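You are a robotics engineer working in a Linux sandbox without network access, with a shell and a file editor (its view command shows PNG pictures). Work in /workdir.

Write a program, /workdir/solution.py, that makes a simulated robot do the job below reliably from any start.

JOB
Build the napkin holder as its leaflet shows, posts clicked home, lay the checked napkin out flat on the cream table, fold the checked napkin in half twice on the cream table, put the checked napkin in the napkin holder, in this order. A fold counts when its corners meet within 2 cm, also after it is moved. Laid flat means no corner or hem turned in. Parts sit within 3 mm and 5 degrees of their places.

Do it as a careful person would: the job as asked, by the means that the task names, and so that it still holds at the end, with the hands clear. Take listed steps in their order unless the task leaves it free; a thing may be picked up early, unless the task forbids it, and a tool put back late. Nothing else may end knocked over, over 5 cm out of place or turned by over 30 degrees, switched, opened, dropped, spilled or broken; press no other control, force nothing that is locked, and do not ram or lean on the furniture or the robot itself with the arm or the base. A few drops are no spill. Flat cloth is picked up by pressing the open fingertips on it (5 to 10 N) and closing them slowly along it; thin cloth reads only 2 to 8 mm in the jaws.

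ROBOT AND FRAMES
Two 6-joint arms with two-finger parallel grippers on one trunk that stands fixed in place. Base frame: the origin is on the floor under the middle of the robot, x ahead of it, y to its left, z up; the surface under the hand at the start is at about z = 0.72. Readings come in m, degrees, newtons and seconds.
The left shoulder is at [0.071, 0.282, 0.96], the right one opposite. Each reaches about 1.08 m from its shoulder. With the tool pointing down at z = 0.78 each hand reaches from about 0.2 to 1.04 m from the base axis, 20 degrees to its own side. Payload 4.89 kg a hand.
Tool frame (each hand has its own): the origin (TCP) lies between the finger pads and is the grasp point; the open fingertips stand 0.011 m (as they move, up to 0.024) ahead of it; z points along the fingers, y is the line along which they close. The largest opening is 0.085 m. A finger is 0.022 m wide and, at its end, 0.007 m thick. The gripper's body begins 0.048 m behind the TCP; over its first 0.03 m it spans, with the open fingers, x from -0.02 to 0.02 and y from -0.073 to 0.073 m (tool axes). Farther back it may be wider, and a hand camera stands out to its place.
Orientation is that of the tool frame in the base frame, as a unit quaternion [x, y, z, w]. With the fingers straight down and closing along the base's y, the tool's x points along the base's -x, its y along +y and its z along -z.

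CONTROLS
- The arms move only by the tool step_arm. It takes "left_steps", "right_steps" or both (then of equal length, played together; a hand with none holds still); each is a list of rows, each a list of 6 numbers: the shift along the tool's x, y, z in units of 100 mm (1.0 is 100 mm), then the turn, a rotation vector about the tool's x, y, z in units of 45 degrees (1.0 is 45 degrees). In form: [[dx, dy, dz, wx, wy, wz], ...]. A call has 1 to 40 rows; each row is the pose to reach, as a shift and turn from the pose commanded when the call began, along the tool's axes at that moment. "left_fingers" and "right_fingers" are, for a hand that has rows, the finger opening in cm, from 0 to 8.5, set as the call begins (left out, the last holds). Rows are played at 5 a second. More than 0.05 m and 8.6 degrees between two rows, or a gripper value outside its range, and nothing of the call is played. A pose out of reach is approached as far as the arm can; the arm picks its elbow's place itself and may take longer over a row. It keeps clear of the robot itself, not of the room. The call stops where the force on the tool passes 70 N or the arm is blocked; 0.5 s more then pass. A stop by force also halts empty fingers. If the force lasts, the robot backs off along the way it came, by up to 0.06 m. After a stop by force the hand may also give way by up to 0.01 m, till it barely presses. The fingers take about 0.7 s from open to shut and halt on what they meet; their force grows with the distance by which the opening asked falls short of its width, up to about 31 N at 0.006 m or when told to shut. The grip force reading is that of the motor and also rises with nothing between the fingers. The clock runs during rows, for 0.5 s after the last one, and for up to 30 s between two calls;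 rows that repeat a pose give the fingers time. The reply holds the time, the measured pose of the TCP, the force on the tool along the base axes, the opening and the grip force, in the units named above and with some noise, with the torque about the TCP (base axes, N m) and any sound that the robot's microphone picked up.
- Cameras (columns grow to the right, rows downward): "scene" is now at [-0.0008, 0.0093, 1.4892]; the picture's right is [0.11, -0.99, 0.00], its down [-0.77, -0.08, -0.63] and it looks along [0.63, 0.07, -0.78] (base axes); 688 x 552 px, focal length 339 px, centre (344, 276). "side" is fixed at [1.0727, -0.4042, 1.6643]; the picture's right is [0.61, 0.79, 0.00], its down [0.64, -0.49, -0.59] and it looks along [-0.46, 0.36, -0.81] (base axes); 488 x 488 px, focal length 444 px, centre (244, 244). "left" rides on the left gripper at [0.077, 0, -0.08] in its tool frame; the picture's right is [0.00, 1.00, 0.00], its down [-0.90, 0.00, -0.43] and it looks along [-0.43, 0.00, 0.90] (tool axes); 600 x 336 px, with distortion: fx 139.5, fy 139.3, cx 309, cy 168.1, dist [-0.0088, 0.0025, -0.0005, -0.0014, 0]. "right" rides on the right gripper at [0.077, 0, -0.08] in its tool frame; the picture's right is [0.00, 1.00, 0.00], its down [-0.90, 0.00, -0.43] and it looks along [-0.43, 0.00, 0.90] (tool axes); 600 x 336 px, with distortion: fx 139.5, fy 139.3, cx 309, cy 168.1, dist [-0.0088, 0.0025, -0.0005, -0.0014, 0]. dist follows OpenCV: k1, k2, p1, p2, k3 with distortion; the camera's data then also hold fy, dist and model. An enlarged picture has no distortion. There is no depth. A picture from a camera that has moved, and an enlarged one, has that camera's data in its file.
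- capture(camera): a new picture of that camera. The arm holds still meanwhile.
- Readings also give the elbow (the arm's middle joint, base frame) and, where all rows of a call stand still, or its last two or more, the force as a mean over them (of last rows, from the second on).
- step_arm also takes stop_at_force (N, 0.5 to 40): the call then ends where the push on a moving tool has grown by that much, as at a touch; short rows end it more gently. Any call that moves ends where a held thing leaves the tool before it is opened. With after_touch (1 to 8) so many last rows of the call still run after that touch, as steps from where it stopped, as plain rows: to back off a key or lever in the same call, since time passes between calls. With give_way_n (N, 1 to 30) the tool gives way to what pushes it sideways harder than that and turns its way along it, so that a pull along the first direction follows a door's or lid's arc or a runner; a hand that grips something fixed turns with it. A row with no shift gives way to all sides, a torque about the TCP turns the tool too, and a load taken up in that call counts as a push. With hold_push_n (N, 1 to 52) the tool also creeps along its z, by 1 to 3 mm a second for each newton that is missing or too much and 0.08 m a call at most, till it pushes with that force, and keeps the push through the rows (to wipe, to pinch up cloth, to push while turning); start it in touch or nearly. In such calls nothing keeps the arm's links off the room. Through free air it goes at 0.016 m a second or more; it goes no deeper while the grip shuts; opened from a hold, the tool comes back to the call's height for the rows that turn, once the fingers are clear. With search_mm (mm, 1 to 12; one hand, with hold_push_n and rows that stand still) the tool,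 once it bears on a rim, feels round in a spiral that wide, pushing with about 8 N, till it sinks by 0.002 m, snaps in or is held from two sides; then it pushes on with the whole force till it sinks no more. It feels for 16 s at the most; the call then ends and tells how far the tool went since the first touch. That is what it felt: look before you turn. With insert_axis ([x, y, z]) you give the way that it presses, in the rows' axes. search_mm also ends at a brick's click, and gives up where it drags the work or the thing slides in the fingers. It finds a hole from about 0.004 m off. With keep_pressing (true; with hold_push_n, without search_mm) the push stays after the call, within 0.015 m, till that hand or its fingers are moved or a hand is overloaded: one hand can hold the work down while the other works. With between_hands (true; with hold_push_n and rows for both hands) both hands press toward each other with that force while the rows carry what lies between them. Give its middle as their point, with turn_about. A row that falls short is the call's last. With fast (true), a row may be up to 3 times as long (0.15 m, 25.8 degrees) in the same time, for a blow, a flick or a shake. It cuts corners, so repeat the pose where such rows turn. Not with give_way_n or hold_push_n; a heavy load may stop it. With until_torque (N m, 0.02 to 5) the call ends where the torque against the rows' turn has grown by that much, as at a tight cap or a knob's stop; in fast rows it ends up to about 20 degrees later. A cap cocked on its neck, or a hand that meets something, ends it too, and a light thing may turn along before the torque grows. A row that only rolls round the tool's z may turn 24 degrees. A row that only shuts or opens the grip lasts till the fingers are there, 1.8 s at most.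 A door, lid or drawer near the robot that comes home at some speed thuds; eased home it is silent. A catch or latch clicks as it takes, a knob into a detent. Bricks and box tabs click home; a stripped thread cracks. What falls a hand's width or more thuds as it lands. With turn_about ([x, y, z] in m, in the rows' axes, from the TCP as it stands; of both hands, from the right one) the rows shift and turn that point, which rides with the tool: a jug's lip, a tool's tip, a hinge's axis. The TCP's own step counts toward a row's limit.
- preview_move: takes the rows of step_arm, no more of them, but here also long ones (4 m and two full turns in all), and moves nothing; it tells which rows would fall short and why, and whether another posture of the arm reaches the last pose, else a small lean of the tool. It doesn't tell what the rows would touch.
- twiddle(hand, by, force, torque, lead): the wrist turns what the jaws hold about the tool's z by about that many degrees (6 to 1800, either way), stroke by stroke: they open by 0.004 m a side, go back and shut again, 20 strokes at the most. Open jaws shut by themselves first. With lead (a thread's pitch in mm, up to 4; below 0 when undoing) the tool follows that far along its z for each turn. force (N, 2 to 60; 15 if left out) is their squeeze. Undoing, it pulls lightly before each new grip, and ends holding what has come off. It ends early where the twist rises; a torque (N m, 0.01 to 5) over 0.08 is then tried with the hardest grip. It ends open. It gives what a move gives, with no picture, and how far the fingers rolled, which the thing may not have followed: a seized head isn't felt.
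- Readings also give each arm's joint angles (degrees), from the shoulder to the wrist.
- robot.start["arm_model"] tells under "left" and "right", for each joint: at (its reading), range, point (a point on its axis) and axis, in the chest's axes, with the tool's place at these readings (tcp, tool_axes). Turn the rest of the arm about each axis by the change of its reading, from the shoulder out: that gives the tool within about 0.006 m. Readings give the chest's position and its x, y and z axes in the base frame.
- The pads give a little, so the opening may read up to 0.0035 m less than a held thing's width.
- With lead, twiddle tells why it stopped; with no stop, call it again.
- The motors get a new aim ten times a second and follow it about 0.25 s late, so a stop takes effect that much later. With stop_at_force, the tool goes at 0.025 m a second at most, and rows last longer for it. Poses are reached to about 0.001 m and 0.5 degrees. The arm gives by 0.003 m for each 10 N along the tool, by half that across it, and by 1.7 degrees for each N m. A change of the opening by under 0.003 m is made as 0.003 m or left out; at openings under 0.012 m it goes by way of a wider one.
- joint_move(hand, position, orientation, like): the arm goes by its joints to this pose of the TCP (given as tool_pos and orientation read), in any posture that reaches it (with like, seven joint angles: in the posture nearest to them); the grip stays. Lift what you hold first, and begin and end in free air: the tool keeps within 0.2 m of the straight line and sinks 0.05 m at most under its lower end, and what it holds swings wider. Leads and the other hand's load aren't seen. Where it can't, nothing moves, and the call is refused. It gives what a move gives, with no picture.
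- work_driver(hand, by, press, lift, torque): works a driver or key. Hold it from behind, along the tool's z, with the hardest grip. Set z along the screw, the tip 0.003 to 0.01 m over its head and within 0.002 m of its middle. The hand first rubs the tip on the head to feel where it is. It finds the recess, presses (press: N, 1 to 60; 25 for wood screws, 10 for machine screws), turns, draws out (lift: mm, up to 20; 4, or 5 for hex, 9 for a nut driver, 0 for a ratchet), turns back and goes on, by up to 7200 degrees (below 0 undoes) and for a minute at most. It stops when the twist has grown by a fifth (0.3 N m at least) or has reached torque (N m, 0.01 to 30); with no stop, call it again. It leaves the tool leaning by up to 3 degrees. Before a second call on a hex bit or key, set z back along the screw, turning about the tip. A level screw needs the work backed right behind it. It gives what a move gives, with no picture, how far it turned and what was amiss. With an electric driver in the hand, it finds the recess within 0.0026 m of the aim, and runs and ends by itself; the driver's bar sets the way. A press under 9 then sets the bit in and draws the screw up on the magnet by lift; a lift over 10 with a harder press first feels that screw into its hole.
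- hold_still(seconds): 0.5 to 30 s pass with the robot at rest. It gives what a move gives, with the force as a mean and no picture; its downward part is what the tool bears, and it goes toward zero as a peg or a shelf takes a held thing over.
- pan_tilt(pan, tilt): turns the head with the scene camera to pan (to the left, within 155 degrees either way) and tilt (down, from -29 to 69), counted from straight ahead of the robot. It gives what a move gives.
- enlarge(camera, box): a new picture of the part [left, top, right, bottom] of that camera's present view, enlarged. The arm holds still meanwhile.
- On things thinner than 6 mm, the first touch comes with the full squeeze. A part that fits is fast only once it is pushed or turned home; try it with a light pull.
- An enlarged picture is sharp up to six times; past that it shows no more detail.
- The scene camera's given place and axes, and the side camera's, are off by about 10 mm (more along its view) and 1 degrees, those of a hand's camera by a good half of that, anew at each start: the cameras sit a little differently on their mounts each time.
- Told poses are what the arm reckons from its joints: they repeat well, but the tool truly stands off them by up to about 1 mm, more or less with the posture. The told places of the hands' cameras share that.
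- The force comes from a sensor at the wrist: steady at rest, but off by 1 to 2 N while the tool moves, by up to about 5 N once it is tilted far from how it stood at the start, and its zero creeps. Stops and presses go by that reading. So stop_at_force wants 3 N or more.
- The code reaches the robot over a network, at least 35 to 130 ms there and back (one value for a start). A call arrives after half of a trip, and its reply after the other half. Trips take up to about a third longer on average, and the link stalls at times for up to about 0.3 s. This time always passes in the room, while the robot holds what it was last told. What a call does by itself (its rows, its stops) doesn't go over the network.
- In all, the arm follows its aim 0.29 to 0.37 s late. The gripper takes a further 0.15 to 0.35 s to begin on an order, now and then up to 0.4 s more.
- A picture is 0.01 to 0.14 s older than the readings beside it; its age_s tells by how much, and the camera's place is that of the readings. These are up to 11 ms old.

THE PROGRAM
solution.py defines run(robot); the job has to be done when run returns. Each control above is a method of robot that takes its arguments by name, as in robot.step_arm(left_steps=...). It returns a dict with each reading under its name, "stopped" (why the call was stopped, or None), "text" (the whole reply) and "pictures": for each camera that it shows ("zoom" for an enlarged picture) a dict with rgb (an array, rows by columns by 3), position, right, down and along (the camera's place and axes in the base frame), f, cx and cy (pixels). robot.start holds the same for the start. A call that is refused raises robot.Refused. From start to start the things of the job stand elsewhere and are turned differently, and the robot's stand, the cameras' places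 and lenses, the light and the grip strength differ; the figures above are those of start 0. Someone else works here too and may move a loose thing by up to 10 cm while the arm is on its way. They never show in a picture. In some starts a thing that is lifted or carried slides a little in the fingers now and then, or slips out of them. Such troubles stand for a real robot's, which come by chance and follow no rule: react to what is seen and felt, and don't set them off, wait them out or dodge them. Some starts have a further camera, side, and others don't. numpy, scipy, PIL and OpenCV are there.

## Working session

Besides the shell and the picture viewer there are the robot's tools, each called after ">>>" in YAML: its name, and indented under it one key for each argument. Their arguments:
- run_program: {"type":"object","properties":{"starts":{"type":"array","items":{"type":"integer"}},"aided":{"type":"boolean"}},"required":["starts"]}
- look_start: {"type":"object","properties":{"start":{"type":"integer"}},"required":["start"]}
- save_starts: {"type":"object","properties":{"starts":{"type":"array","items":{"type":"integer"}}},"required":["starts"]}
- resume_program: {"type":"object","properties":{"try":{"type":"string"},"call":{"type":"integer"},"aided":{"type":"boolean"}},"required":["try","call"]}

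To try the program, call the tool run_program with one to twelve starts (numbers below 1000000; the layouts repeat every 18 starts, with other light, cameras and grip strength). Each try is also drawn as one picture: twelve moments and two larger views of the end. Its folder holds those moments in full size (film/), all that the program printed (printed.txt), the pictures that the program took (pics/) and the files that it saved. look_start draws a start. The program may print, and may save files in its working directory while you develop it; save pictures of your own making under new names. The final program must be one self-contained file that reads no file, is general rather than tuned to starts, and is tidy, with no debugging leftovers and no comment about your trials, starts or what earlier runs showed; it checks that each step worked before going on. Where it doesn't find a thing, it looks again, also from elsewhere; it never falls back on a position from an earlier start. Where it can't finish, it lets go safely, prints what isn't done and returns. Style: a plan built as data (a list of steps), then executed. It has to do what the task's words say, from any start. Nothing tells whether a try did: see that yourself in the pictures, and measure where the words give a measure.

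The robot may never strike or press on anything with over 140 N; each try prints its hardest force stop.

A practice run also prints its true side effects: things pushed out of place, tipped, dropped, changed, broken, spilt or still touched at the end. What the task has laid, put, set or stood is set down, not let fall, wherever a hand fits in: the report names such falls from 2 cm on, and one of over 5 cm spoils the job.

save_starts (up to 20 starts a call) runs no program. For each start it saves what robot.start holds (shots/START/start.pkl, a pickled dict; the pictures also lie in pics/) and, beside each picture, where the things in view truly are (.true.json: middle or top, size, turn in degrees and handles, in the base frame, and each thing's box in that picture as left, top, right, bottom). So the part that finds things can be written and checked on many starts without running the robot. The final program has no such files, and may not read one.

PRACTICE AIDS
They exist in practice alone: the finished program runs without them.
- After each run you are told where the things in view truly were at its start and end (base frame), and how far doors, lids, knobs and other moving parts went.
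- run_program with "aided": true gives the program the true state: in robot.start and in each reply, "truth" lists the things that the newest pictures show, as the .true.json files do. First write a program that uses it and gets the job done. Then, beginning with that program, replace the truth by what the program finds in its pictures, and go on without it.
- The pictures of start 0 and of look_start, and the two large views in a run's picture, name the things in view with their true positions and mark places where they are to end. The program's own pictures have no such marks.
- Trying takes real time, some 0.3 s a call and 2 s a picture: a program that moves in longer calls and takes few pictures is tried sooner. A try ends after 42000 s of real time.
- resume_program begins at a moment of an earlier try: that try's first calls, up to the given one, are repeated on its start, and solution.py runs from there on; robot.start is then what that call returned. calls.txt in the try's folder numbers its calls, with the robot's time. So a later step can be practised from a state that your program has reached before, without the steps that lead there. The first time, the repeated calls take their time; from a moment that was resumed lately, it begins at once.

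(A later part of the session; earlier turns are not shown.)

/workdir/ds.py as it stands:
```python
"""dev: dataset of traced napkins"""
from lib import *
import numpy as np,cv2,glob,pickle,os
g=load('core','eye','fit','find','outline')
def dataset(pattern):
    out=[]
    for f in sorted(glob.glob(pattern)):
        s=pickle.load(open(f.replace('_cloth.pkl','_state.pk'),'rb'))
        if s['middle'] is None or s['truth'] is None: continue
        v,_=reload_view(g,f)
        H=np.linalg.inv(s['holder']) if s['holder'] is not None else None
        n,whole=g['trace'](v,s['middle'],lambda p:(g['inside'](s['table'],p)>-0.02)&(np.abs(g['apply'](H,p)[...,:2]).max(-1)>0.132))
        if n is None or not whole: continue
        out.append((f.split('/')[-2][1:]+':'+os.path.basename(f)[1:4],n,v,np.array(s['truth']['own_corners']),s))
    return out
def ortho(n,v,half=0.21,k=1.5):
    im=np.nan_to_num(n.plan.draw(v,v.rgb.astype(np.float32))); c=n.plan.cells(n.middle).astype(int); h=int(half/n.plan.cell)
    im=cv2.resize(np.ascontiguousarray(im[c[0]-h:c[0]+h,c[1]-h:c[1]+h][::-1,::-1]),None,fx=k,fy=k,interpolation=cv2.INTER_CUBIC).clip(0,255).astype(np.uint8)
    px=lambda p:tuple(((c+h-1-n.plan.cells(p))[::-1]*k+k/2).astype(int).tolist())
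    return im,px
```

```bash
cd /workdir && cat src/build.py; cat mock.py; cat tmp/tm.py; sed -n 225,256p src/fold.py
```

```text
# ---------------------------------------------------------------- looking the work over

def locate_plate(bench):
    """Search the table for the plate from high above."""
    bench.take_over("right")
    for y, tilt in ((-0.2, 10), (-0.35, 25), (0.0, 25), (-0.3, -10), (-0.6, 10), (0.1, 0)):
        bench.travel("right", pose(vec(0.5, y, 1.2), facing(0, tilt)), fingers=0.085)
        holder = find_plate(bench.eyes["right"].look())
        if holder is not None:
            known = np.eye(4) if bench.holder is None else bench.holder
            bench.holder = nearest_alike(holder, known, SYMMETRIES[POST])
            return
    raise Trouble("the base does not show")


def nearest_alike(frame, other, symmetries):
    return max((frame @ symmetry for symmetry in symmetries), key=lambda alike: np.sum(alike[:3, :3] * other[:3, :3]))


def calibrate(bench, hand):
    """Work out how the hand's camera really sits, from several views of the plate."""
    eye, views, middle = bench.eyes[hand], [], bench.holder[:3, 3]
    out = heading(middle - bench.rig.arms[hand].root)
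    for yaw, distance in ((80, 0.36), (0, 0.42), (-80, 0.36), (0, 0.27)):
        if bench.viewpoint(hand, middle, distance, out + yaw) is not None:
            views.append(bench.view(hand, area(middle, 0.17, 0.02), distance, out + yaw))
    if len(views) < 3:
        raise Trouble(f"the {hand} camera can't get near the base")

    def fit(guess):
        values, share = fit_edges(views, PLATE, lambda v: (slid(guess, v[6:]), jolted(np.eye(4), v)),
                                  [0.005] * 3 + [0.7] * 3 + [0.01, 0.01, 2],
                                  (0.02, 0.016, 0.012, 0.008, 0.005, 0.003, 0.002, 0.001, 0.001))
        note('calib', hand, len(views), values * 1000, share)
        return jolted(np.eye(4), values), slid(guess, values[6:]), share

    trim, holder, share = best_around(fit, bench.holder, 0.018)
    if share < 0.65:
        raise Trouble(f"the {hand} camera's views of the base disagree")
    eye.trim, bench.holder = trim, holder


def get_bearings(bench):
    rig = bench.rig
    rig.follow({hand: [shifted(rig.tool(hand), UP * max(0, 1.1 - rig.place(hand)[2]))] for hand in HANDS})
    locate_plate(bench)
    bench.back = bench.holder[0, 3] + SLAB.half[0] + 0.02
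    for hand in HANDS:
        calibrate(bench, hand)
    bench.view("right", area(bench.holder[:3, 3] + vec(-0.08, 0.05, 0), 0.01), 0.55)
    view = bench.eyes["right"].look()
    bench.table = find_table(view, bench.holder)
    plan = Plan(bench.holder[:3, 3], 0.7, 0.005, TABLE + 0.02)
    heap = plan.places(np.argwhere(ndimage.binary_opening(plan.draw(view, colour_maps(view)["napkin"]) > 0.5)))
    heap = heap[inside(bench.table, heap) > 0]
    if len(heap):
        bench.napkin = at_height((heap.min(0) + heap.max(0)) / 2, TABLE)
        bench.heap = block(bench.napkin, np.ptp(heap, axis=0) / 2 + (0, 0, 0.07))
    note('table', bench.table, 'heap', bench.heap and (bench.heap[0][:3, 3], bench.heap[1]))
    take_stock(bench)


def track_holder(bench, views, span=0.006, held=()):
    """Fit the holder anew in views that show enough of it; tells whether it is about where it was thought to be."""
    whole, others = holder_shape(frozenset(bench.fitted)), [(part.shape, part.frame) for part in bench.loose] + list(held)

    def fit(guess):
        values, share = fit_edges(views, whole, lambda v: (shifted(slid(guess, v), UP * v[3]), None),
                                  (0.005, 0.005, 1.5, 0.0005), np.geomspace(span, 0.001, 5), others)
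        return slid(guess, values), share

    holder, share = best_around(fit, bench.holder, span) if span > 0.01 else fit(bench.holder)
    note('holder', (holder - bench.holder)[:2, 3] * 1000, round(heading(holder[:3, 0]), 1), round(share, 2))
    dbg(views[-1], 'holder', (whole, holder), *held)
    if share > 0.55:
        bench.holder = holder
    return share > 0.55


def holder_box(bench):
    return apply(bench.holder, SLAB.corners + SIGNS * (0.02, 0.02, 0.025) + UP * 0.025)


def check_holder(bench, hand=None):
    """Look at the holder from above, and search for it if it has been moved."""
    for _ in range(2):
        view = bench.view(hand or bench.nearer_hand(bench.holder[:3, 3]), holder_box(bench), 0.36)
        if track_holder(bench, [view], 0.02):
            return view
        locate_plate(bench)
    raise Trouble("the holder does not show clearly")


@functools.cache
def holder_shape(seats):
    boxes = list(PLATE.boxes)
    for seat in seats:
        frame, shape = SEATS[seat], POST if seat[0] == "post" else SLAT
        boxes += list(np.c_[apply(frame, shape.boxes[:, :3]), shape.boxes[:, 3:] @ np.abs(frame[:3, :3]).T])
    return Shape(boxes)


def take_stock(bench):
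    """Find the holder and all loose parts anew, from as many places as it takes."""
    bench.loose = []
    check_holder(bench, "right")
    missing = {shape: 4 - list(bench.fitted.values()).count(shape) for shape in (POST, SLAT)}
    looks = [((-0.04, -0.11), 0.5), ((-0.04, -0.3), 0.36), ((-0.1, 0.1), 0.36), ((-0.14, -0.15), 0.3), ((0, 0), 0.3),
             ((0.1, -0.3), 0.3), ((-0.1, -0.5), 0.36), ((-0.05, 0.35), 0.36)]
    for k, (offset, distance) in enumerate(looks):
        middle = bench.holder[:3, 3] + vec(*offset, 0)
        hand = "right" if bench.viewpoint("right", middle, distance) is not None else "left"
        view = bench.view(hand, middle + SIGNS * (0.46 * distance, 0.7 * distance, 0), distance)
        for shape in (SLAT, POST):
            if missing[shape]:
                for frame, share in find_parts(view, shape, bench.supports(middle, 0.8 * distance, 0.004), missing[shape], bench.things()):
                    if share > 0.55 or k >= 4:
                        bench.loose.append(Part(shape, frame))
                        missing[shape] -= 1
        dbg(view, 'stock', *bench.things())
        if not any(missing.values()):
            break
    bench.back = max([bench.back] + [apply(part.frame, part.shape.corners)[:, 0].max() + 0.02 for part in bench.loose])
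    note('stock', k, [(p.place.round(3).tolist()) for p in bench.loose])


# ---------------------------------------------------------------- handling the parts

def gap_between(first, second):
    """Distance and angle between two frames."""
    return norm((first - second)[:3, 3]), np.degrees(Rotation.from_matrix(first[:3, :3].T @ second[:3, :3]).magnitude())


def sight_part(bench, view, part):
    """The part's frame in a close view, if it is about where it was."""
    shape, others = part.shape, bench.things(skip=part)
    found = find_parts(view, shape, bench.supports(part.place, 0.03, 0.002), 1, others)
    found += [fit_flat([view], shape, guess, others=others) for guess in (part.frame, part.frame @ END_FOR_END)]
    frame, share = max(found, key=lambda fit: fit[1])
    note('sight', [round(f[1], 2) for f in found])
    dbg(view, 'pick', (shape, frame))
    if share < 0.55:
        raise Trouble("the part is no longer where it was")
    return frame


def close_on(bench, hand, grip, tool):
    """Lower the open fingers to that pose and shut them."""
    rig = bench.rig
    rig.move(hand, shifted(tool, UP * 0.04), fingers=grip.width + PLAY, rest=3)
    if rig.move(hand, tool, speed=0.06, stop_at_force=8)["stopped"]:
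        rig.nudge(hand, UP * 0.06)
        raise Trouble("the fingers met something on their way to the part")
    rig.stay(hand, fingers=0)
    if not gripping(rig, hand, grip):
        let_go(bench, hand, grip)
        raise Trouble("the fingers did not shut on the part")


def gripping(rig, hand, grip):
    return grip.width - 0.005 < rig.opening(hand) < grip.width + 0.003


def let_go(bench, hand, grip):
    bench.rig.stay(hand, 3, fingers=grip.width + PLAY)
    bench.load = None
    bench.rig.nudge(hand, UP * 0.06, speed=0.12)


def pick(bench, part, hand, grip, tool):
    """Look at the part once more and take it, unless it lies so differently that the grip has to be chosen anew."""
    bench.take_over(hand)
    bench.travel(hand, backed(tool, part.shape), fingers=0.085)
    view = bench.eyes[hand].look(apply(part.frame, part.shape.corners + SIGNS * 0.018))
    expected = tool @ np.linalg.inv(grip.frame)
    part.frame = nearest_alike(sight_part(bench, view, part), expected, SYMMETRIES[part.shape])
    distance, angle = gap_between(part.frame, expected)
    note('pick', hand, round(distance * 1000, 1), round(angle, 1))
    if distance > 0.008 or angle > 8:
        return False
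    close_on(bench, hand, grip, part.frame @ grip.frame)
    place = apply(np.linalg.inv(bench.rig.tool(hand)), part.place)
    bench.load = Load(part, hand, grip, pose(place * (1, 0, 1), grip.frame[:3, :3].T))
    bench.loose.remove(part)
    bench.rig.nudge(hand, UP * 0.06, speed=0.12)
    check_load(bench)
    return True


def check_load(bench):
    """Make sure that the part is still in the fingers, and measure how it sits there."""
    load, tool = bench.load, bench.rig.tool(bench.load.hand)
    if not gripping(bench.rig, load.hand, load.grip):
        raise Trouble("the part has slipped in or out of the fingers")
    view = bench.eyes[load.hand].look(apply(tool @ load.frame, load.shape.corners + SIGNS * 0.012))

    # A slat is seen along its length, which tells no more than its place across the fingers.
    leeway = (0.003, 0.001, 0.003, 0.3, 2, 0.3) if load.shape is POST else (1e-5, 0.001, 1e-5, 0.01, 0.01, 0.3)

    def fit(x, z, angle):
        def placed(values):
            return (pose(load.frame[:3, 3] + (x, 0, z) + values[:3], rotation(np.radians(values[3:] + (0, angle, 0))))
                    @ pose((0, 0, 0), load.frame[:3, :3]))
        values, share = fit_edges([view], load.shape, lambda v: (tool @ placed(v), None), leeway,
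                                  (0.003, 0.002, 0.001, 0.0006))
        return share, placed(values)

    share, frame = fit(0, 0, 0)
    if share < 0.65 and load.shape is POST:
        shifts = itertools.product((-0.006, 0, 0.006), (-0.003, 0.003, 0.009), (-16, -8, 0, 8, 16))
        share, frame = max([(share + 0.1, frame)] + [fit(*shift) for shift in shifts], key=lambda option: option[0])
    note('held', (frame - load.frame)[:3, 3] * 1000, np.degrees(Rotation.from_matrix(frame[:3, :3] @ load.frame[:3, :3].T).as_rotvec()), round(share, 2))
    dbg(view, 'held', (load.shape, tool @ frame))
    if share > 0.45:
        load.frame = frame
    return tool @ load.frame


def set_down(bench, frame):
    rig, load = bench.rig, bench.load
    bench.travel(load.hand, shifted(load.tool(frame), UP * 0.03), speed=0.2)
    check_load(bench)
    rig.move(load.hand, shifted(load.tool(frame), UP * 0.01), speed=0.1)
    rig.move(load.hand, shifted(load.tool(frame), -UP * 0.012), speed=0.02, stop_at_force=4)
    let_go(bench, load.hand, load.grip)
    bench.loose.append(Part(load.shape, frame))


def enter_post(bench, seat, seated):
    """Lower the post onto its peg, feeling round for it if need be; tells whether it has sunk in."""
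    rig, load, snaps = bench.rig, bench.load, bench.rig.snaps
    rig.move(load.hand, shifted(seated, UP * 0.013), speed=0.05)
    rig.move(load.hand, shifted(seated, -UP * 0.003), speed=0.02, stop_at_force=5)
    note('touch', (rig.tool(load.hand) - seated)[:3, 3] * 1000)
    if rig.place(load.hand)[2] > seated[2, 3] + 0.005:
        rig.stay(load.hand, 5, hold_push_n=12, search_mm=4, insert_axis=(-seated[2, :3]).tolist())
        note('search', (rig.tool(load.hand) - seated)[:3, 3] * 1000)
    rig.nudge(load.hand, -UP * 0.01, speed=0.015, stop_at_force=10)
    if rig.snaps > snaps:
        bench.clicked.add(seat)
    elif check_load(bench)[2, 3] > PLATE_TOP + POST.half[2] + 0.005:
        rig.nudge(load.hand, UP * 0.02, speed=0.06)
        return False
    return True


def enter_slat(bench, seat, seated):
    """Dip one lower corner of the slat into its groove, slide it to the groove's back and side by feel,
    straighten it and lower it; tells whether it is to stay there."""
    rig, hand, frame = bench.rig, bench.load.hand, bench.holder @ SEATS[seat]
    along, across, corner = frame[:3, 0], frame[:3, 1], SLAT.half * (1, -1, -1)
    lever = apply(np.linalg.inv(seated) @ frame, corner)

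    def swung(tool, axis, degrees, shift=0.0):
        pivot = apply(tool, lever)
        return pose(pivot + shift, turn(axis, degrees)) @ shifted(tool, -pivot)

    def feel(shift):
        stopped = rig.nudge(hand, shift, speed=0.008, stop_at_force=4)["stopped"]
        note('feel', bool(stopped), (apply(np.linalg.inv(frame) @ rig.tool(hand), lever) - corner) * 1000)

    ready = swung(swung(seated, along, 12), across, 1.5, UP * 0.04 + 0.0025 * (across - along))
    rig.move(hand, ready, speed=0.05, rest=1)
    rig.move(hand, shifted(ready, -UP * 0.007), speed=0.01, stop_at_force=4)
    feel(along * 0.006)
    rig.move(hand, swung(rig.tool(hand), across, -1.5, -along * 0.0003), speed=0.01)
    feel(-across * 0.007)
    tool = rig.tool(hand)
    rig.move(hand, *[swung(tool, along, -3 * k, (across * 0.0001 - UP * 0.001) * k) for k in range(1, 5)], speed=0.01)
    note('upright', rig.force(hand))
    rig.nudge(hand, -UP * 0.04, speed=0.02, stop_at_force=6)
    note('down', (apply(np.linalg.inv(frame) @ rig.tool(hand), lever) - corner) * 1000)
    # A slat that resists being drawn out again is wedged in both grooves, and pressing its ends frees it.
    return rig.place(hand)[2] < seated[2, 3] + 0.006 or bool(rig.nudge(hand, UP * 0.05, stop_at_force=7)["stopped"])


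def insert(bench, seat, frame):
    """Bring the held part over its seat, look at both once more and put it in."""
    rig, load, hand = bench.rig, bench.load, bench.load.hand
    relative = np.linalg.inv(bench.holder) @ frame
    entry, enter, tries = (0.017, enter_post, 3) if load.shape is POST else (0.05, enter_slat, 1)
    for _ in range(tries):
        bench.travel(hand, shifted(load.tool(bench.holder @ relative), UP * (entry + 0.06)), speed=0.2)
        held = [(load.shape, check_load(bench))]
        views = [bench.eyes[hand].look(holder_box(bench))]
        if not track_holder(bench, views, held=held):
            raise Trouble("the holder is no longer where it was")
        rig.move(hand, shifted(load.tool(bench.holder @ relative), UP * entry), speed=0.1, rest=1)
        held.append((load.shape, check_load(bench)))
        views.append(bench.eyes[hand].look(apply(bench.holder @ SEATS[seat], load.shape.corners + SIGNS * 0.03 - UP * 0.02)))
        track_holder(bench, views, 0.002, held)
        if enter(bench, seat, load.tool(bench.holder @ relative)):
            bench.fitted[seat] = load.shape
            return let_go(bench, hand, load.grip)
    raise Trouble("the part does not go in")


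def press(bench, top, forces, enough):
    """Press on a place with shut fingertips, force by force, till it clicks or is low enough; tells its height."""
    rig, blocks = bench.rig, bench.blocks()
    for tilt, hand in itertools.product((0, 15, 30, 45), sorted(HANDS, key=lambda h: norm(rig.place(h) - top))):
        axes = facing(heading(top - rig.arms[hand].root), tilt)
        tool = pose(top + UP * 0.011 * np.sin(np.radians(tilt)) - axes[:, 2] * TIP, axes)
        if bench.room(hand, shifted(tool, UP * 0.02), 0, blocks) > 0 and rig.arms[hand].margin(shifted(tool, UP * 0.06)) > 8:
            break
    else:
        raise Trouble("no hand reaches the part")
    bench.take_over(hand)
    bench.travel(hand, shifted(tool, UP * 0.035), fingers=0)
    snaps = rig.snaps
    for force in forces:
        rig.move(hand, shifted(tool, -UP * 0.004 * (1 + force / 3)), speed=0.02 if force == 5 else 0.01, stop_at_force=force)
        height = rig.place(hand)[2] - tool[2, 3]
        note('press', round(height * 1000, 1))
        if rig.snaps > snaps or height < enough:
            break
    rig.nudge(hand, UP * 0.04, speed=0.12)
    return height


def press_home(bench, seat):
    """Press a post till it clicks, or a slat at both ends; the fingertips' height tells whether it is home."""
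    if seat in bench.clicked:
        return
    shape, snaps = bench.fitted[seat], bench.rig.snaps
    spots = apply(bench.holder @ SEATS[seat], [(x, 0, shape.half[2]) for x in ((0,) if shape is POST else (0.075, -0.075))])
    if shape is POST:
        heights = [press(bench, spots[0], (5, 25, 35), -0.005)]
    else:
        heights = [press(bench, spot, (5,), 0) for spot in spots]
        for _ in range(4):
            if max(heights) > 0.001:
                high = int(np.argmax(heights))
                heights[high] = press(bench, spots[high], (5, 15, 25), max(0.001, min(heights) - 0.004))
    if min(heights) < -0.005:
        del bench.fitted[seat]
        raise Trouble("the part is not in its seat")
    if shape is POST and bench.rig.snaps > snaps:
        bench.clicked.add(seat)
    elif max(heights) > (0.0007 if shape is POST else 0.002):
        raise Trouble("the part does not go home")


def pull_holder(bench, seat, shift):
    """Slide the holder by the middle of one of its slats."""
    check_holder(bench)
    frame = bench.holder @ SEATS[seat]
    blocks = bench.fixtures()
    cost, hand, grip, tool, _ = best_leg(*[{key: hold for key, hold in holds(bench, SLAT, place, blocks).items() if key[1].centred}
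                                           for place in (frame, shifted(frame, shift))])
    if cost == np.inf:
        raise Trouble("no hand reaches the holder's side")
    bench.take_over(hand)
    bench.travel(hand, shifted(tool, UP * 0.06), fingers=grip.width + PLAY)
    close_on(bench, hand, grip, tool)
    start = bench.rig.place(hand)
    bench.rig.nudge(hand, shift, speed=0.06)
    bench.holder = shifted(bench.holder, at_height(bench.rig.place(hand) - start, 0))
    let_go(bench, hand, grip)
    check_holder(bench)
    press_home(bench, seat)


def fit_part(bench, seat):
    """Carry a part to the seat, with new grips on the way if need be, and press it home."""
    shape = POST if seat[0] == "post" else SLAT
    for _ in range(7):
        if seat in bench.fitted:
            return press_home(bench, seat)
        goal = bench.holder @ SEATS[seat]
        ease = min((cost for cost, _ in holds(bench, shape, goal, bench.blocks()).values()), default=np.inf)
        leeway = inside(bench.table, apply(bench.holder, SLAB.corners)).min() - 0.02
        if ease > 1.2 and NEAR_SLAT in bench.fitted and leeway > 0.03:
            pull_holder(bench, NEAR_SLAT, -bench.holder[:3, 0] * min(leeway, 0.15))
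            continue
        options = [(route(bench, part, goal), part) for part in bench.loose if part.shape is shape]
        if min((option[0][0] for option in options), default=np.inf) == np.inf:
            raise Trouble("no part is in sight that a hand could bring there")
        (cost, (_, hand, grip, here, there), last), part = min(
            options, key=lambda option: option[0][0] + 8 * option[1].place[0] * (shape is SLAT))
        note('leg', seat, round(cost, 1), last, hand, [(round(np.degrees(np.arccos(-T[2, 2]))), round(swing_and_yaw(T[:3, :3])[1])) for T in (here, there)])
        if pick(bench, part, hand, grip, here):
            frame = there @ np.linalg.inv(grip.frame)
            insert(bench, seat, frame) if last else set_down(bench, frame)
    raise Trouble("the part does not get there")


def put_back(bench):
    """Free the hand: a part that it still holds goes back to where it was taken."""
    load = bench.load
    if load is not None and bench.rig.opening(load.hand) > 0.005:
        bench.travel(load.hand, shifted(load.tool(load.origin), UP * 0.04), speed=0.15)
        bench.rig.nudge(load.hand, -UP * 0.06, speed=0.02, stop_at_force=4)
        let_go(bench, load.hand, load.grip)
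    bench.load = None


def sort_out_parts(bench):
    put_back(bench)
    take_stock(bench)
"""offline kinematic mock of the cloth stage, for all layouts"""
import sys,os,pickle,time,traceback
sys.path.insert(0,'/workdir'); import lib
os.chdir('/workdir/tmp/mock')
g=lib.load('core','eye','fit','find','outline','bench','build','cloth','dev','main'); globals().update(g)
BASES={0:(.67,.046),1:(.79,.045),2:(.84,.045),3:(.69,.045),4:(.59,-.355),5:(.74,-.005),6:(.64,-.105),7:(.44,-.105),8:(.69,-.055),9:(.49,.145),10:(.84,-.305),11:(.84,-.205),13:(.89,.045),14:(.59,-.455),15:(.84,-.055),16:(.54,-.005)}
class Robot:
    class Refused(Exception): pass
    def __init__(s,n):
        s.start=pickle.load(open(f'/workdir/shots/{n}/start.pkl','rb')); s.base=vec(*BASES[n],TABLE); s.holder=s.base.copy()
        s.T={h:pose(s.start[h+'_tool_pos'],Rotation.from_quat(s.start[h+'_orientation']).as_matrix()) for h in HANDS}; s.o={h:.085 for h in HANDS}; s.t=0
        s.mount={h:np.linalg.inv(s.T[h])@camera_frame(s.start['pictures'][h]) for h in HANDS}
        s.cloth=(s.base+(0,.4,0),20,.17,.13,0); s.bad=[]; s.minapart=1
    def reply(s,**k):
        r=dict(t=s.t,text='',stopped=None,**k)
        for h in HANDS: r.update({h+'_tool_pos':s.T[h][:3,3].copy(),h+'_orientation':Rotation.from_matrix(s.T[h][:3,:3]).as_quat(),h+'_opening':s.o[h],h+'_ft_force':[0,0,0],h+'_gripper_force':0})
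        return r
    def step_arm(s,**k):
        T0={h:s.T[h].copy() for h in HANDS}; n=max(len(k.get(h+'_steps',[])) for h in HANDS)
        for i in range(n):
            for h in HANDS:
                if h+'_steps' not in k: continue
                r=np.array(k[h+'_steps'][i]); T=T0[h]@pose(r[:3]/10,rotation(r[3:]*np.pi/4)); d,a=gap_between(s.T[h],T)
                if d>.05 or a>8.6: s.bad.append(('row',h,round(d,3),round(a,1)))
                s.T[h]=T; m=s.bench.rig.arms[h].margin(T)
                if m<2: s.bad.append((s.stage,h,T[:3,3].round(2).tolist(),round(m)))
                else:
                    b=hand_balls(round(s.o[h],3)).copy(); b[:,:3]=apply(T,b[:,:3]); rr=room_around(b,s.bench.blocks()[1:])
                    if rr<0.002: s.bad.append((s.stage,h,'room',T[:3,3].round(2).tolist(),round(rr,3)))
            if all(s.bench.rig.arms[h].solve(s.T[h]) is not None for h in HANDS):
                a=apart(s.bench,s.T,[round(s.o[h],3) for h in HANDS])
                if a<0.005: s.bad.append((s.stage,'apart',round(a,3)))
            if k.get('stop_at_force')==3 and 'left_steps' in k and norm((s.T['left']-s.T['right'])[:3,3])>.235: break
        for h in HANDS:
            if h+'_fingers' in k: s.o[h]=max(k[h+'_fingers']/100,.002)
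        s.t+=n/5+.6
        return s.reply()
    def enlarge(s,camera,box):
        C=s.T[camera]@s.mount[camera]; l,t,r,b=box; z=min(600/(r-l),332/(b-t)); f=139.5*z; cx=300-((l+r)/2-309)*z; cy=166-((t+b)/2-168)*z
        u,v=np.meshgrid(np.arange(600)+.5,np.arange(332)+.5); d=np.dstack([(u-cx)/f,(v-cy)/f,np.ones_like(u)])@C[:3,:3].T
        P=C[:3,3]+d*((TABLE-C[2,3])/np.minimum(d[...,2],-1e-3))[...,None]; Q=P-s.base
        im=np.zeros((332,600,3))+(90,60,30); im[(Q[...,0]>-.245)&(Q[...,0]<.435)&(Q[...,1]<.66)]=(220,200,170)
        im[(Q[...,0]>.15)&(Q[...,1]<.05)&(Q[...,1]>-.4)]=(200,200,205); im[(abs(Q[...,1]+.72)<.13)&(abs(Q[...,0])<.1)]=(200,60,50)
        im[np.abs(P-s.bench.holder[:3,3])[...,:2].max(-1)<.127]=(80,75,72)
        c,yaw,a,b,cut=s.cloth; L=(P-c)@turn(UP,yaw); m=(abs(L[...,0])<a/2)&(abs(L[...,1])<b/2)&(L[...,0]+L[...,1]<(a+b)/2-cut)
        im[m]=(70,110,170); im[m&((abs(wrap(L[...,0],.082))<.003)|(abs(wrap(L[...,1],.082))<.003))]=(205,200,215)
        return s.reply(pictures={'zoom':dict(rgb=im.astype(np.uint8),position=C[:3,3],right=C[:3,0],down=C[:3,1],along=C[:3,2],f=f,cx=cx,cy=cy)})
def test(n):
    r=Robot(n); b=r.bench=Bench(r); B=r.base; open('log.txt','w')
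    b.holder=pose(B+UP*.012); b.fitted={s:(POST if s[0]=='post' else SLAT) for s in SEATS}; b.back=B[0]+.147
    b.table=np.array([B+vec(x,y,0) for x,y in((-.245,-.9),(.32,-.9),(.32,.66),(-.245,.66))]); b.napkin=r.cloth[0]
    for e in b.eyes.values(): e.white=np.log(vec(232,212,182))-np.log(vec(232,212,182)).mean()
    g['check_holder']=lambda *a:None
    def pull(bench,seat,shift): bench.holder=shifted(bench.holder,shift)
    g['pull_holder']=pull
    def after(name,f):
        o=ORIG.setdefault(name,g[name])
        def w(*a):
            r.stage=name; x=o(*a); f(*a); r.stage='after '+name; return x
        g[name]=w
    def one(*a): r.cloth=(b.napkin,35,.26,.24,0)
    def two(*a): r.cloth=(b.spot,2,.326,.326,.05)
    def sw(*a): r.cloth=r.cloth[:4]+(0,)
    def fo(bench,nap,tools,mid,way): r.cloth=(mid,0,.164,.326 if len(tools)==2 else .164,0)
    def sc(*a): r.cloth=(at_height(b.holder[:3,3],TABLE),0,.16,.16,0)
    for k,f in dict(spread_with_one_hand=one,spread_with_both_hands=two,sweep=sw,fold=fo,scoop=sc).items(): after(k,f)
    r.stage='start'; t=time.time()
    try:
        for h in HANDS: b.park(h)
        for step in PLAN[9:]: step.action(b)
        res='ok'
    except Trouble as e: res=f'{step.name}: {e}'
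    seen={}
    for x in r.bad: seen.setdefault(x[:3] if x[2]=='room' else x[:2],x)
    print(n,BASES[n],res,'spot',None if b.spot is None else b.spot[:2].round(2),'holder y',round(b.holder[1,3],2),'t',round(r.t),'cpu',round(time.time()-t),len(r.bad),list(seen.values())[:5],flush=True)
ORIG={}
for n in map(int,sys.argv[1:]) if sys.argv[1:] else BASES: test(n)
import sys; sys.path.insert(0,'/workdir')
from lib import *
import numpy as np,json,cv2
from scipy import ndimage
g=load('core','eye','fit','find','outline')
ims=[];L=[]
for s,bx,by in ((22,.59,-.355),(25,.44,-.105),(27,.49,.145),(28,.84,-.305),(32,.59,-.455)):
    P=g['Plan']((bx,by),0.7,0.005); free=0; row=[]
    for f in sorted(glob.glob(f'runs/032_start{s}/d*_map.pkl')):
        v,_=reload_view(g,f); m=g['colour_maps'](v)
        gr=cv2.GaussianBlur(v.logs[...,1],(0,0),0.8); e=np.hypot(*np.gradient(gr))
        smooth=m['table']*g['ramp'](e,0.025,0.012)
        bare=ndimage.binary_opening(P.draw(v,smooth.astype(np.float32))>0.5,np.ones((9,9)))
        free=free|bare; im=np.nan_to_num(P.draw(v,v.rgb.astype(np.float32)))
        im[bare]*=(0.6,1,0.6); ims.append(im[::-1,::-1][40:200]); L.append(s)
    ims.append(free[::-1,::-1][40:200]*255); L.append('')
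sheet(ims,4,'out',1.3,L)
    check_holder(bench)
    merit, hand, side, way, last_side, shift = best_stowing(bench, napkin)
    note('stowing', round(merit, 2), hand, side, way, last_side, shift)
    if not merit or not napkin.measures(SIDE / 2, SIDE / 2):
        bench.folds = -1
        raise Trouble("the napkin no longer lies folded within reach")
    if shift.any():
        pull_holder(bench, RIGHT_SLAT, shift)
        way = direction(heading(way) + wrap(heading(bench.holder[:3, 0]) - heading(way), 90))
    before, under = scoop_poses(napkin, bench.trail, side)
    hover(bench, {hand: before}, SCOOP)
    check_unmoved(bench, hand, napkin)
    glide(bench, [{hand: shifted(before, UP * 0.01)}], 0.1)
    glide(bench, [{hand: before}, {hand: under}], 0.03)
    rig.stay(hand, 4, fingers=0)
    dbg_hands(bench, 'scooped', [hand])
    if not holding(bench, hand):
        raise Trouble("the fingers did not catch the fold")
    bench.folds = -1
    start, out = held_line(bench, [hand])[0], -unit(at_height(under[:3, 2], 0))
    axes = facing(rig.arms[hand].yaw(under))
    carry(bench, [{hand: reaching(bench, hand, start + out * s + UP * z, leaning(out, lean) @ axes)}
                  for s, z, lean in ((-0.005, 0.06, 42), (-0.05, 0.14, 25), (-0.07, 0.23, 15))], 0.1)
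    dbg_hands(bench, 'hang', [hand])
    carry(bench, [{hand: tool} for tool in lay_in_poses(bench, hand, bench.holder, way, last_side)], 0.1)
    dbg_hands(bench, 'in', [hand])
    release(bench, [hand], 0.02, way * 0.012 + UP * 0.04, way * 0.012 + UP * 0.12)
    bench.napkin = at_height(bench.holder[:3, 3], TABLE)
    napkin = see_into_holder(bench)
    if napkin is None or not on_holder(bench, napkin.rim, -0.015).all():
        raise Trouble("the napkin does not lie in the holder")
    bench.folds = 2
```

```bash
cd /workdir && cat src/find.py; for r in runs/032_*; do echo $r; grep -E "STEP|TROUBLE|pinch|span|cloth" $r/log.txt | cut -c1-170 | tail -45 | head -0; tail -3 $r/printed.txt; done
```

```text
# ---------------------------------------------------------------- finding things

def ramp(values, zero, one):
    return np.clip((values - zero) / (one - zero), 0, 1)


def tint_kept(logs):
    """The share of their tint that colours keep; the camera washes it out of the brightest."""
    return ramp(logs[..., 1:2], np.log(268), np.log(225))


def table_white(view):
    """The table's tint, taken from the brightest of what lies below the camera."""
    colours = Plan(view.place, 0.6, 0.01).draw(view, view.logs).reshape(-1, 3)
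    colours = colours[(colours[:, 1] > np.nanpercentile(colours[:, 1], 95) - 0.22) & (tint_kept(colours)[:, 0] > 0.5)]
    return np.median((colours - colours.mean(1, keepdims=True)) / tint_kept(colours), axis=0)


def untinted(view):
    """The logarithms of the picture's red, green and blue, with the table made grey."""
    return cv2.split((view.logs - view.white * tint_kept(view.logs)).astype(np.float32))


def colour_maps(view):
    """How much each pixel looks like the table, the plate, a post, a slat or the napkin."""
    red, green, blue = (cv2.GaussianBlur(colour, (0, 0), 0.8) for colour in untinted(view))
    warm, pink = red - blue, red + blue - 2 * green
    light = green - np.percentile(green, 90)
    return {"table": ramp(abs(warm), 0.11, 0.06) * ramp(abs(pink), 0.08, 0.04) * ramp(light, -0.9, -0.6),
            PLATE: ramp(warm, -0.07, -0.13) * ramp(warm, -0.4, -0.3) * ramp(pink, -0.04, 0),
            POST: ramp(pink, 0.02, 0.07) * ramp(pink, 0.42, 0.32) * ramp(warm, -0.13, -0.03),
            SLAT: ramp(warm, 0.15, 0.28) * ramp(pink, 0.06, 0.01),
            "napkin": ramp(warm, -0.28, -0.38)}


class Plan:
    """A square map of a level plane; rows run along x and columns along y."""

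    def __init__(self, middle, half, cell, z=TABLE):
        self.cell, self.count = cell, int(2 * half / cell)
        self.origin = vec(middle[0] - half, middle[1] - half, z)

    def places(self, cells):
        return self.origin + np.insert(np.asarray(cells, float), 2, 0, axis=-1) * self.cell

    def cells(self, places):
        return (np.asarray(places) - self.origin)[..., :2] / self.cell

    def grid(self):
        return self.places(np.indices((self.count,) * 2).transpose(1, 2, 0))

    def draw(self, view, image):
        return view.sample(view.project(self.grid()), image)


def lookup(view, mask, points, unseen):
    pixels = np.rint(view.project(points)).astype(int)
    shown = ((pixels >= 0) & (pixels < mask.shape[::-1])).all(-1)
    return np.where(shown, mask[pixels[..., 1] * shown, pixels[..., 0] * shown], unseen)


def resting(shape, axes, place):
    """The frame of the shape with these axes as it rests on the given point."""
    return pose(place - UP * (shape.corners @ axes.T)[:, 2].min(), axes)


def match_outline(view, mask, shape, axes, places, yaws, backdrop=None):
    """The resting frame, over the places and yaws, whose outline best fits the mask, and its score."""
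    half = np.abs(axes) @ shape.half
    spots = [np.linspace(-h + 0.002, h - 0.002, 2 if h < 0.01 else 3 if h < 0.05 else 7) for h in half[:2]]
    inner = np.array(list(itertools.product(*spots, (0.003, 2 * half[2] - 0.003))))
    gap = 0.004 + min(half[:2]) / 6
    rim = np.array([(x, side * (half[1] + gap), 0) for x in spots[0][::2] for side in (-1, 1)]
                   + [(side * (half[0] + gap), y, 0) for y in spots[1] for side in (-1, 1)])
    best = (-1.0, None)
    for yaw in yaws if len(places) else ():
        spin = turn(UP, yaw)
        around = places[:, None] + rim @ spin.T
        outer = np.minimum(lookup(view, mask, around, 0.3), lookup(view, mask, around + UP * 2 * half[2], 0.3))
        if backdrop is not None:
            outer = np.maximum(outer, 1 - lookup(view, backdrop, around, 0.3))
        scores = lookup(view, mask, places[:, None] + inner @ spin.T, 0.4).mean(1) - 0.6 * outer.mean(1)
        if scores.max() > best[0]:
            best = (float(scores.max()), resting(shape, spin @ axes, places[scores.argmax()]))
    return best


def find_plate(view):
    """The frame of the middle of the plate's top, or None."""
    maps, plan = colour_maps(view), Plan(view.place, 0.9, 0.01)
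    solid = cv2.blur(np.nan_to_num(plan.draw(view, maps[PLATE])), (13, 13)) > 0.75
    places = plan.places(np.argwhere(solid))
    for _ in range(3):
        score, frame = match_outline(view, maps[PLATE], SLAB, np.eye(3), places, range(0, 90, 5), maps["table"])
        if score < 0.3:
            break
        frame, share = best_around(lambda guess: fit_flat([view], PLATE, guess, (0.012, 0.008, 0.005, 0.003)), frame, 0.02)
        if share > 0.4:
            return frame
        places = places[np.linalg.norm(places - frame[:3, 3], axis=1) > 0.12]
    return None


def find_table(view, holder):
    """The corners, anticlockwise, of the part of the table top that reaches to just behind the plate."""
    plan = Plan(holder[:3, 3], 0.9, 0.005)
    bare = ndimage.binary_opening(plan.draw(view, colour_maps(view)["table"]) > 0.5, iterations=3)
    bare[int(plan.cells(holder[:3, 3] + 0.32)[0]):] = False
    labels, _ = ndimage.label(bare)
    near = np.linalg.norm(plan.grid() - holder[:3, 3], axis=2) < 0.22
    cells = np.argwhere(np.isin(labels, labels[near & bare])).astype(np.float32)
    if len(cells) < 1000:
        raise Trouble("the table does not show")
    box = cv2.boxPoints(cv2.minAreaRect(cells))
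    return plan.places(cv2.convexHull(box)[:, 0])


def inside(outline, points):
    """How far the points lie inside a convex outline that runs anticlockwise."""
    sides = np.roll(outline, -1, 0) - outline
    inward = np.cross(UP, sides / np.linalg.norm(sides, axis=1, keepdims=True))
    return ((np.asarray(points)[..., None, :] - outline) * inward).sum(-1).min(-1)


LYING, FLAT = turn((0, 1, 0), 90), turn((1, 0, 0), 90)
RESTS = {POST: [(LYING, range(yaw, yaw + 45, 9)) for yaw in (0, 45, 90, 135)] + [(np.eye(3), range(0, 90, 9))],
         SLAT: [(np.eye(3), range(0, 180, 3)), (FLAT, range(0, 180, 3))]}
END_FOR_END = pose(vec(0, 0, 0), turn((1, 0, 0), 180))


def find_parts(view, shape, places, count, others=()):
    """Up to `count` parts of that shape resting on the places, as (frame, share of edges that match)."""
    mask, found = colour_maps(view)[shape], []

    def erase(thing, frame):
        outline = cv2.convexHull(view.project(apply(frame, thing.corners)).clip(-1e4, 1e4).astype(np.int32))
        cv2.fillConvexPoly(mask, outline, 0.15)

    for thing, frame in others:
        if thing is shape:
            erase(thing, frame)
    for _ in range(count + 2):
        places = places[lookup(view, mask, places + UP * 0.01, 0) > 0.4]
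        fits = []
        for axes, yaws in RESTS[shape]:
            score, frame = match_outline(view, mask, shape, axes, places, yaws)
            for guess in ([frame, frame @ END_FOR_END] if shape is POST else [frame]) if score > 0.4 else ():
                fitted, share = fit_flat([view], shape, guess, others=others)
                fits.append((share + 0.5 * score, share, fitted))
        if not fits or len(found) == count:
            break
        _, share, frame = max(fits, key=lambda fit: fit[0])
        erase(shape, frame)
        if share > 0.3:
            found.append((frame, share))
    return found
runs/032_start18
slide the far slat in: no part is in sight that a hand could bring there
slide the far slat in: no part is in sight that a hand could bring there
Not done: slide the far slat in; make room for the napkin; lay the napkin out flat; fold the napkin in half; fold the napkin in half again; put the napkin in the holder; take the hands away
runs/032_start20
find the base and its parts: the base does not show
find the base and its parts: the base does not show
Not done: find the base and its parts; click the far left post home; click the far right post home; click the near left post home; click the near right post home; slide the left slat in; slide the right slat in; slide the near slat in; slide the far slat in; make room for the napkin; lay the napkin out flat; fold the napkin in half; fold the napkin in half again; put the napkin in the holder; take the hands away
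runs/032_start22
lay the napkin out flat: the napkin does not come flat
lay the napkin out flat: the napkin does not come flat
Not done: lay the napkin out flat; fold the napkin in half; fold the napkin in half again; put the napkin in the holder; take the hands away
runs/032_start25
lay the napkin out flat: the left hand did not get there: stopped in row 4 (left hand): the force on the tool passed its limit at 79 N (the readings are from after the stop); the commanded pose is now the measured one
lay the napkin out flat: the left hand did not get there: stopped in row 4 (left hand): the force on the tool passed its limit at 90 N (the readings are from after the stop); the commanded pose is now the measured one
Not done: lay the napkin out flat; fold the napkin in half; fold the napkin in half again; put the napkin in the holder; take the hands away
runs/032_start27
lay the napkin out flat: the napkin does not come flat
lay the napkin out flat: the left hand did not get there: stopped in row 3 (left hand): the force on the tool passed its limit at 77 N (the readings are from after the stop); the commanded pose is now the measured one
Not done: lay the napkin out flat; fold the napkin in half; fold the napkin in half again; put the napkin in the holder; take the hands away
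runs/032_start28
Done. 3417
runs/032_start31
find the base and its parts: the base does not show
find the base and its parts: the base does not show
Not done: find the base and its parts; click the far left post home; click the far right post home; click the near left post home; click the near right post home; slide the left slat in; slide the right slat in; slide the near slat in; slide the far slat in; make room for the napkin; lay the napkin out flat; fold the napkin in half; fold the napkin in half again; put the napkin in the holder; take the hands away
runs/032_start32
fold the napkin in half again: the quarters do not meet
lay the napkin out flat: the napkin does not come flat
Done. 5607
```

View /workdir/start0/pics/000_scene.png

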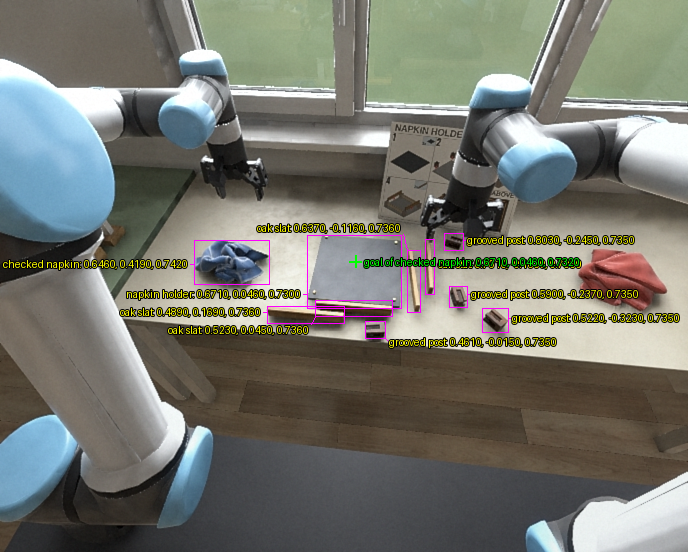

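```bash
cd /workdir && cat tmp/tc.py mont.py lib.py | head -90; ls runs/032_start28/c*.jpg runs/032_start32/c*.jpg | wc -l; ./mont.py out 6 0.55 $(ls runs/032_start28/c*.jpg | head -18) $(ls runs/032_start32/c*.jpg | head -12); nproc; free -g
```

```text
import sys; sys.path.insert(0,'/workdir')
from ds import *
import time
D=dataset(sys.argv[1]); a,b,st=map(int,sys.argv[2:5])
ims=[];L=[];t=time.time()
for name,n,v,c,s in D[a:b:st]:
    im,px=ortho(n,v,k=1)
    for p in c: cv2.circle(im,px(p),2,(255,0,0),-1)
    for m in n.marks:
        cv2.circle(im,px(m.place),6 if m.corner else 3,(0,200,0) if m.corner else (255,255,0),1+m.corner)
    ims.append(im);L.append(name[8:])
print((time.time()-t)/len(ims))
sheet(ims,8,'out',0.92,L)
#!/usr/bin/env python3
"""mont.py out cols scale files..."""
import sys,cv2,numpy as np,os
out,cols,sc=sys.argv[1],int(sys.argv[2]),float(sys.argv[3])
ims=[]
for f in sys.argv[4:]:
    i=cv2.imread(f); i=cv2.resize(i,None,fx=sc,fy=sc,interpolation=cv2.INTER_AREA)
    cv2.putText(i,os.path.basename(f)[:-4],(3,14),0,0.45,(0,0,255),1); ims.append(i)
W=max(i.shape[1] for i in ims); rows=[]
for k in range(0,len(ims),cols):
    g=ims[k:k+cols]; H=max(i.shape[0] for i in g); r=np.zeros((H,W*cols,3),np.uint8)
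    for j,i in enumerate(g): r[:i.shape[0],j*W:j*W+i.shape[1]]=i
    rows.append(r)
cv2.imwrite('/workdir/tmp/'+out+'.png',np.vstack(rows))
"""dev: load src modules into one namespace"""
import pickle,glob,sys,time
def load(*names):
    g={'__name__':'sol'}
    for n in names: exec(compile(open(f'/workdir/src/{n}.py').read(),n+'.py','exec'),g)
    del g['__name__']
    return g
def sheet(ims,cols,out,sc=1.0,labels=None):
    import cv2,numpy as np
    L=[]
    for k,i in enumerate(ims):
        i=np.nan_to_num(np.asarray(i)).clip(0,255).astype(np.uint8)
        if i.ndim==2: i=np.dstack([i]*3)
        i=cv2.resize(np.ascontiguousarray(i[:,:,::-1]),None,fx=sc,fy=sc,interpolation=cv2.INTER_AREA)
        if labels: cv2.putText(i,str(labels[k]),(3,12),0,0.42,(0,0,255),1)
        L.append(i)
    W=max(i.shape[1] for i in L); rows=[]
    for k in range(0,len(L),cols):
        g=L[k:k+cols]; H=max(i.shape[0] for i in g); r=np.zeros((H,W*cols,3),np.uint8)
        for j,i in enumerate(g): r[:i.shape[0],j*W:j*W+i.shape[1]]=i
        rows.append(r)
    cv2.imwrite('/workdir/tmp/'+out+'.png',np.vstack(rows))
def survey():
    return {int(f.split('start')[1].split('/')[0]):pickle.load(open(f,'rb')) for f in sorted(glob.glob('/workdir/runs/016_*/data.pkl'))}
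def reload_view(g,f):
    "dbg pickle -> View, things"
    v,things=pickle.load(open(f,'rb')); T=v['told']
    w=g['View'](dict(rgb=v['rgb'],position=T[:3,3],right=T[:3,0],down=T[:3,1],along=T[:3,2],f=v['f'],cx=v['centre'][0]+.5,cy=v['centre'][1]+.5),white=v['white'])
    w.frame=v['frame']; w.fingers=[(g['Shape'](b),F) for b,F in v['fingers']]
    kinds={len(g[k].boxes):g[k] for k in('POST','SLAT','PLATE')}
    return w,[(kinds.get(len(b)) or g['Shape'](b),F) for b,F in things]
62
2
               total        used        free      shared  buff/cache   available
Mem:               3           0           3           0           0           3
Swap:              0           0           0
```

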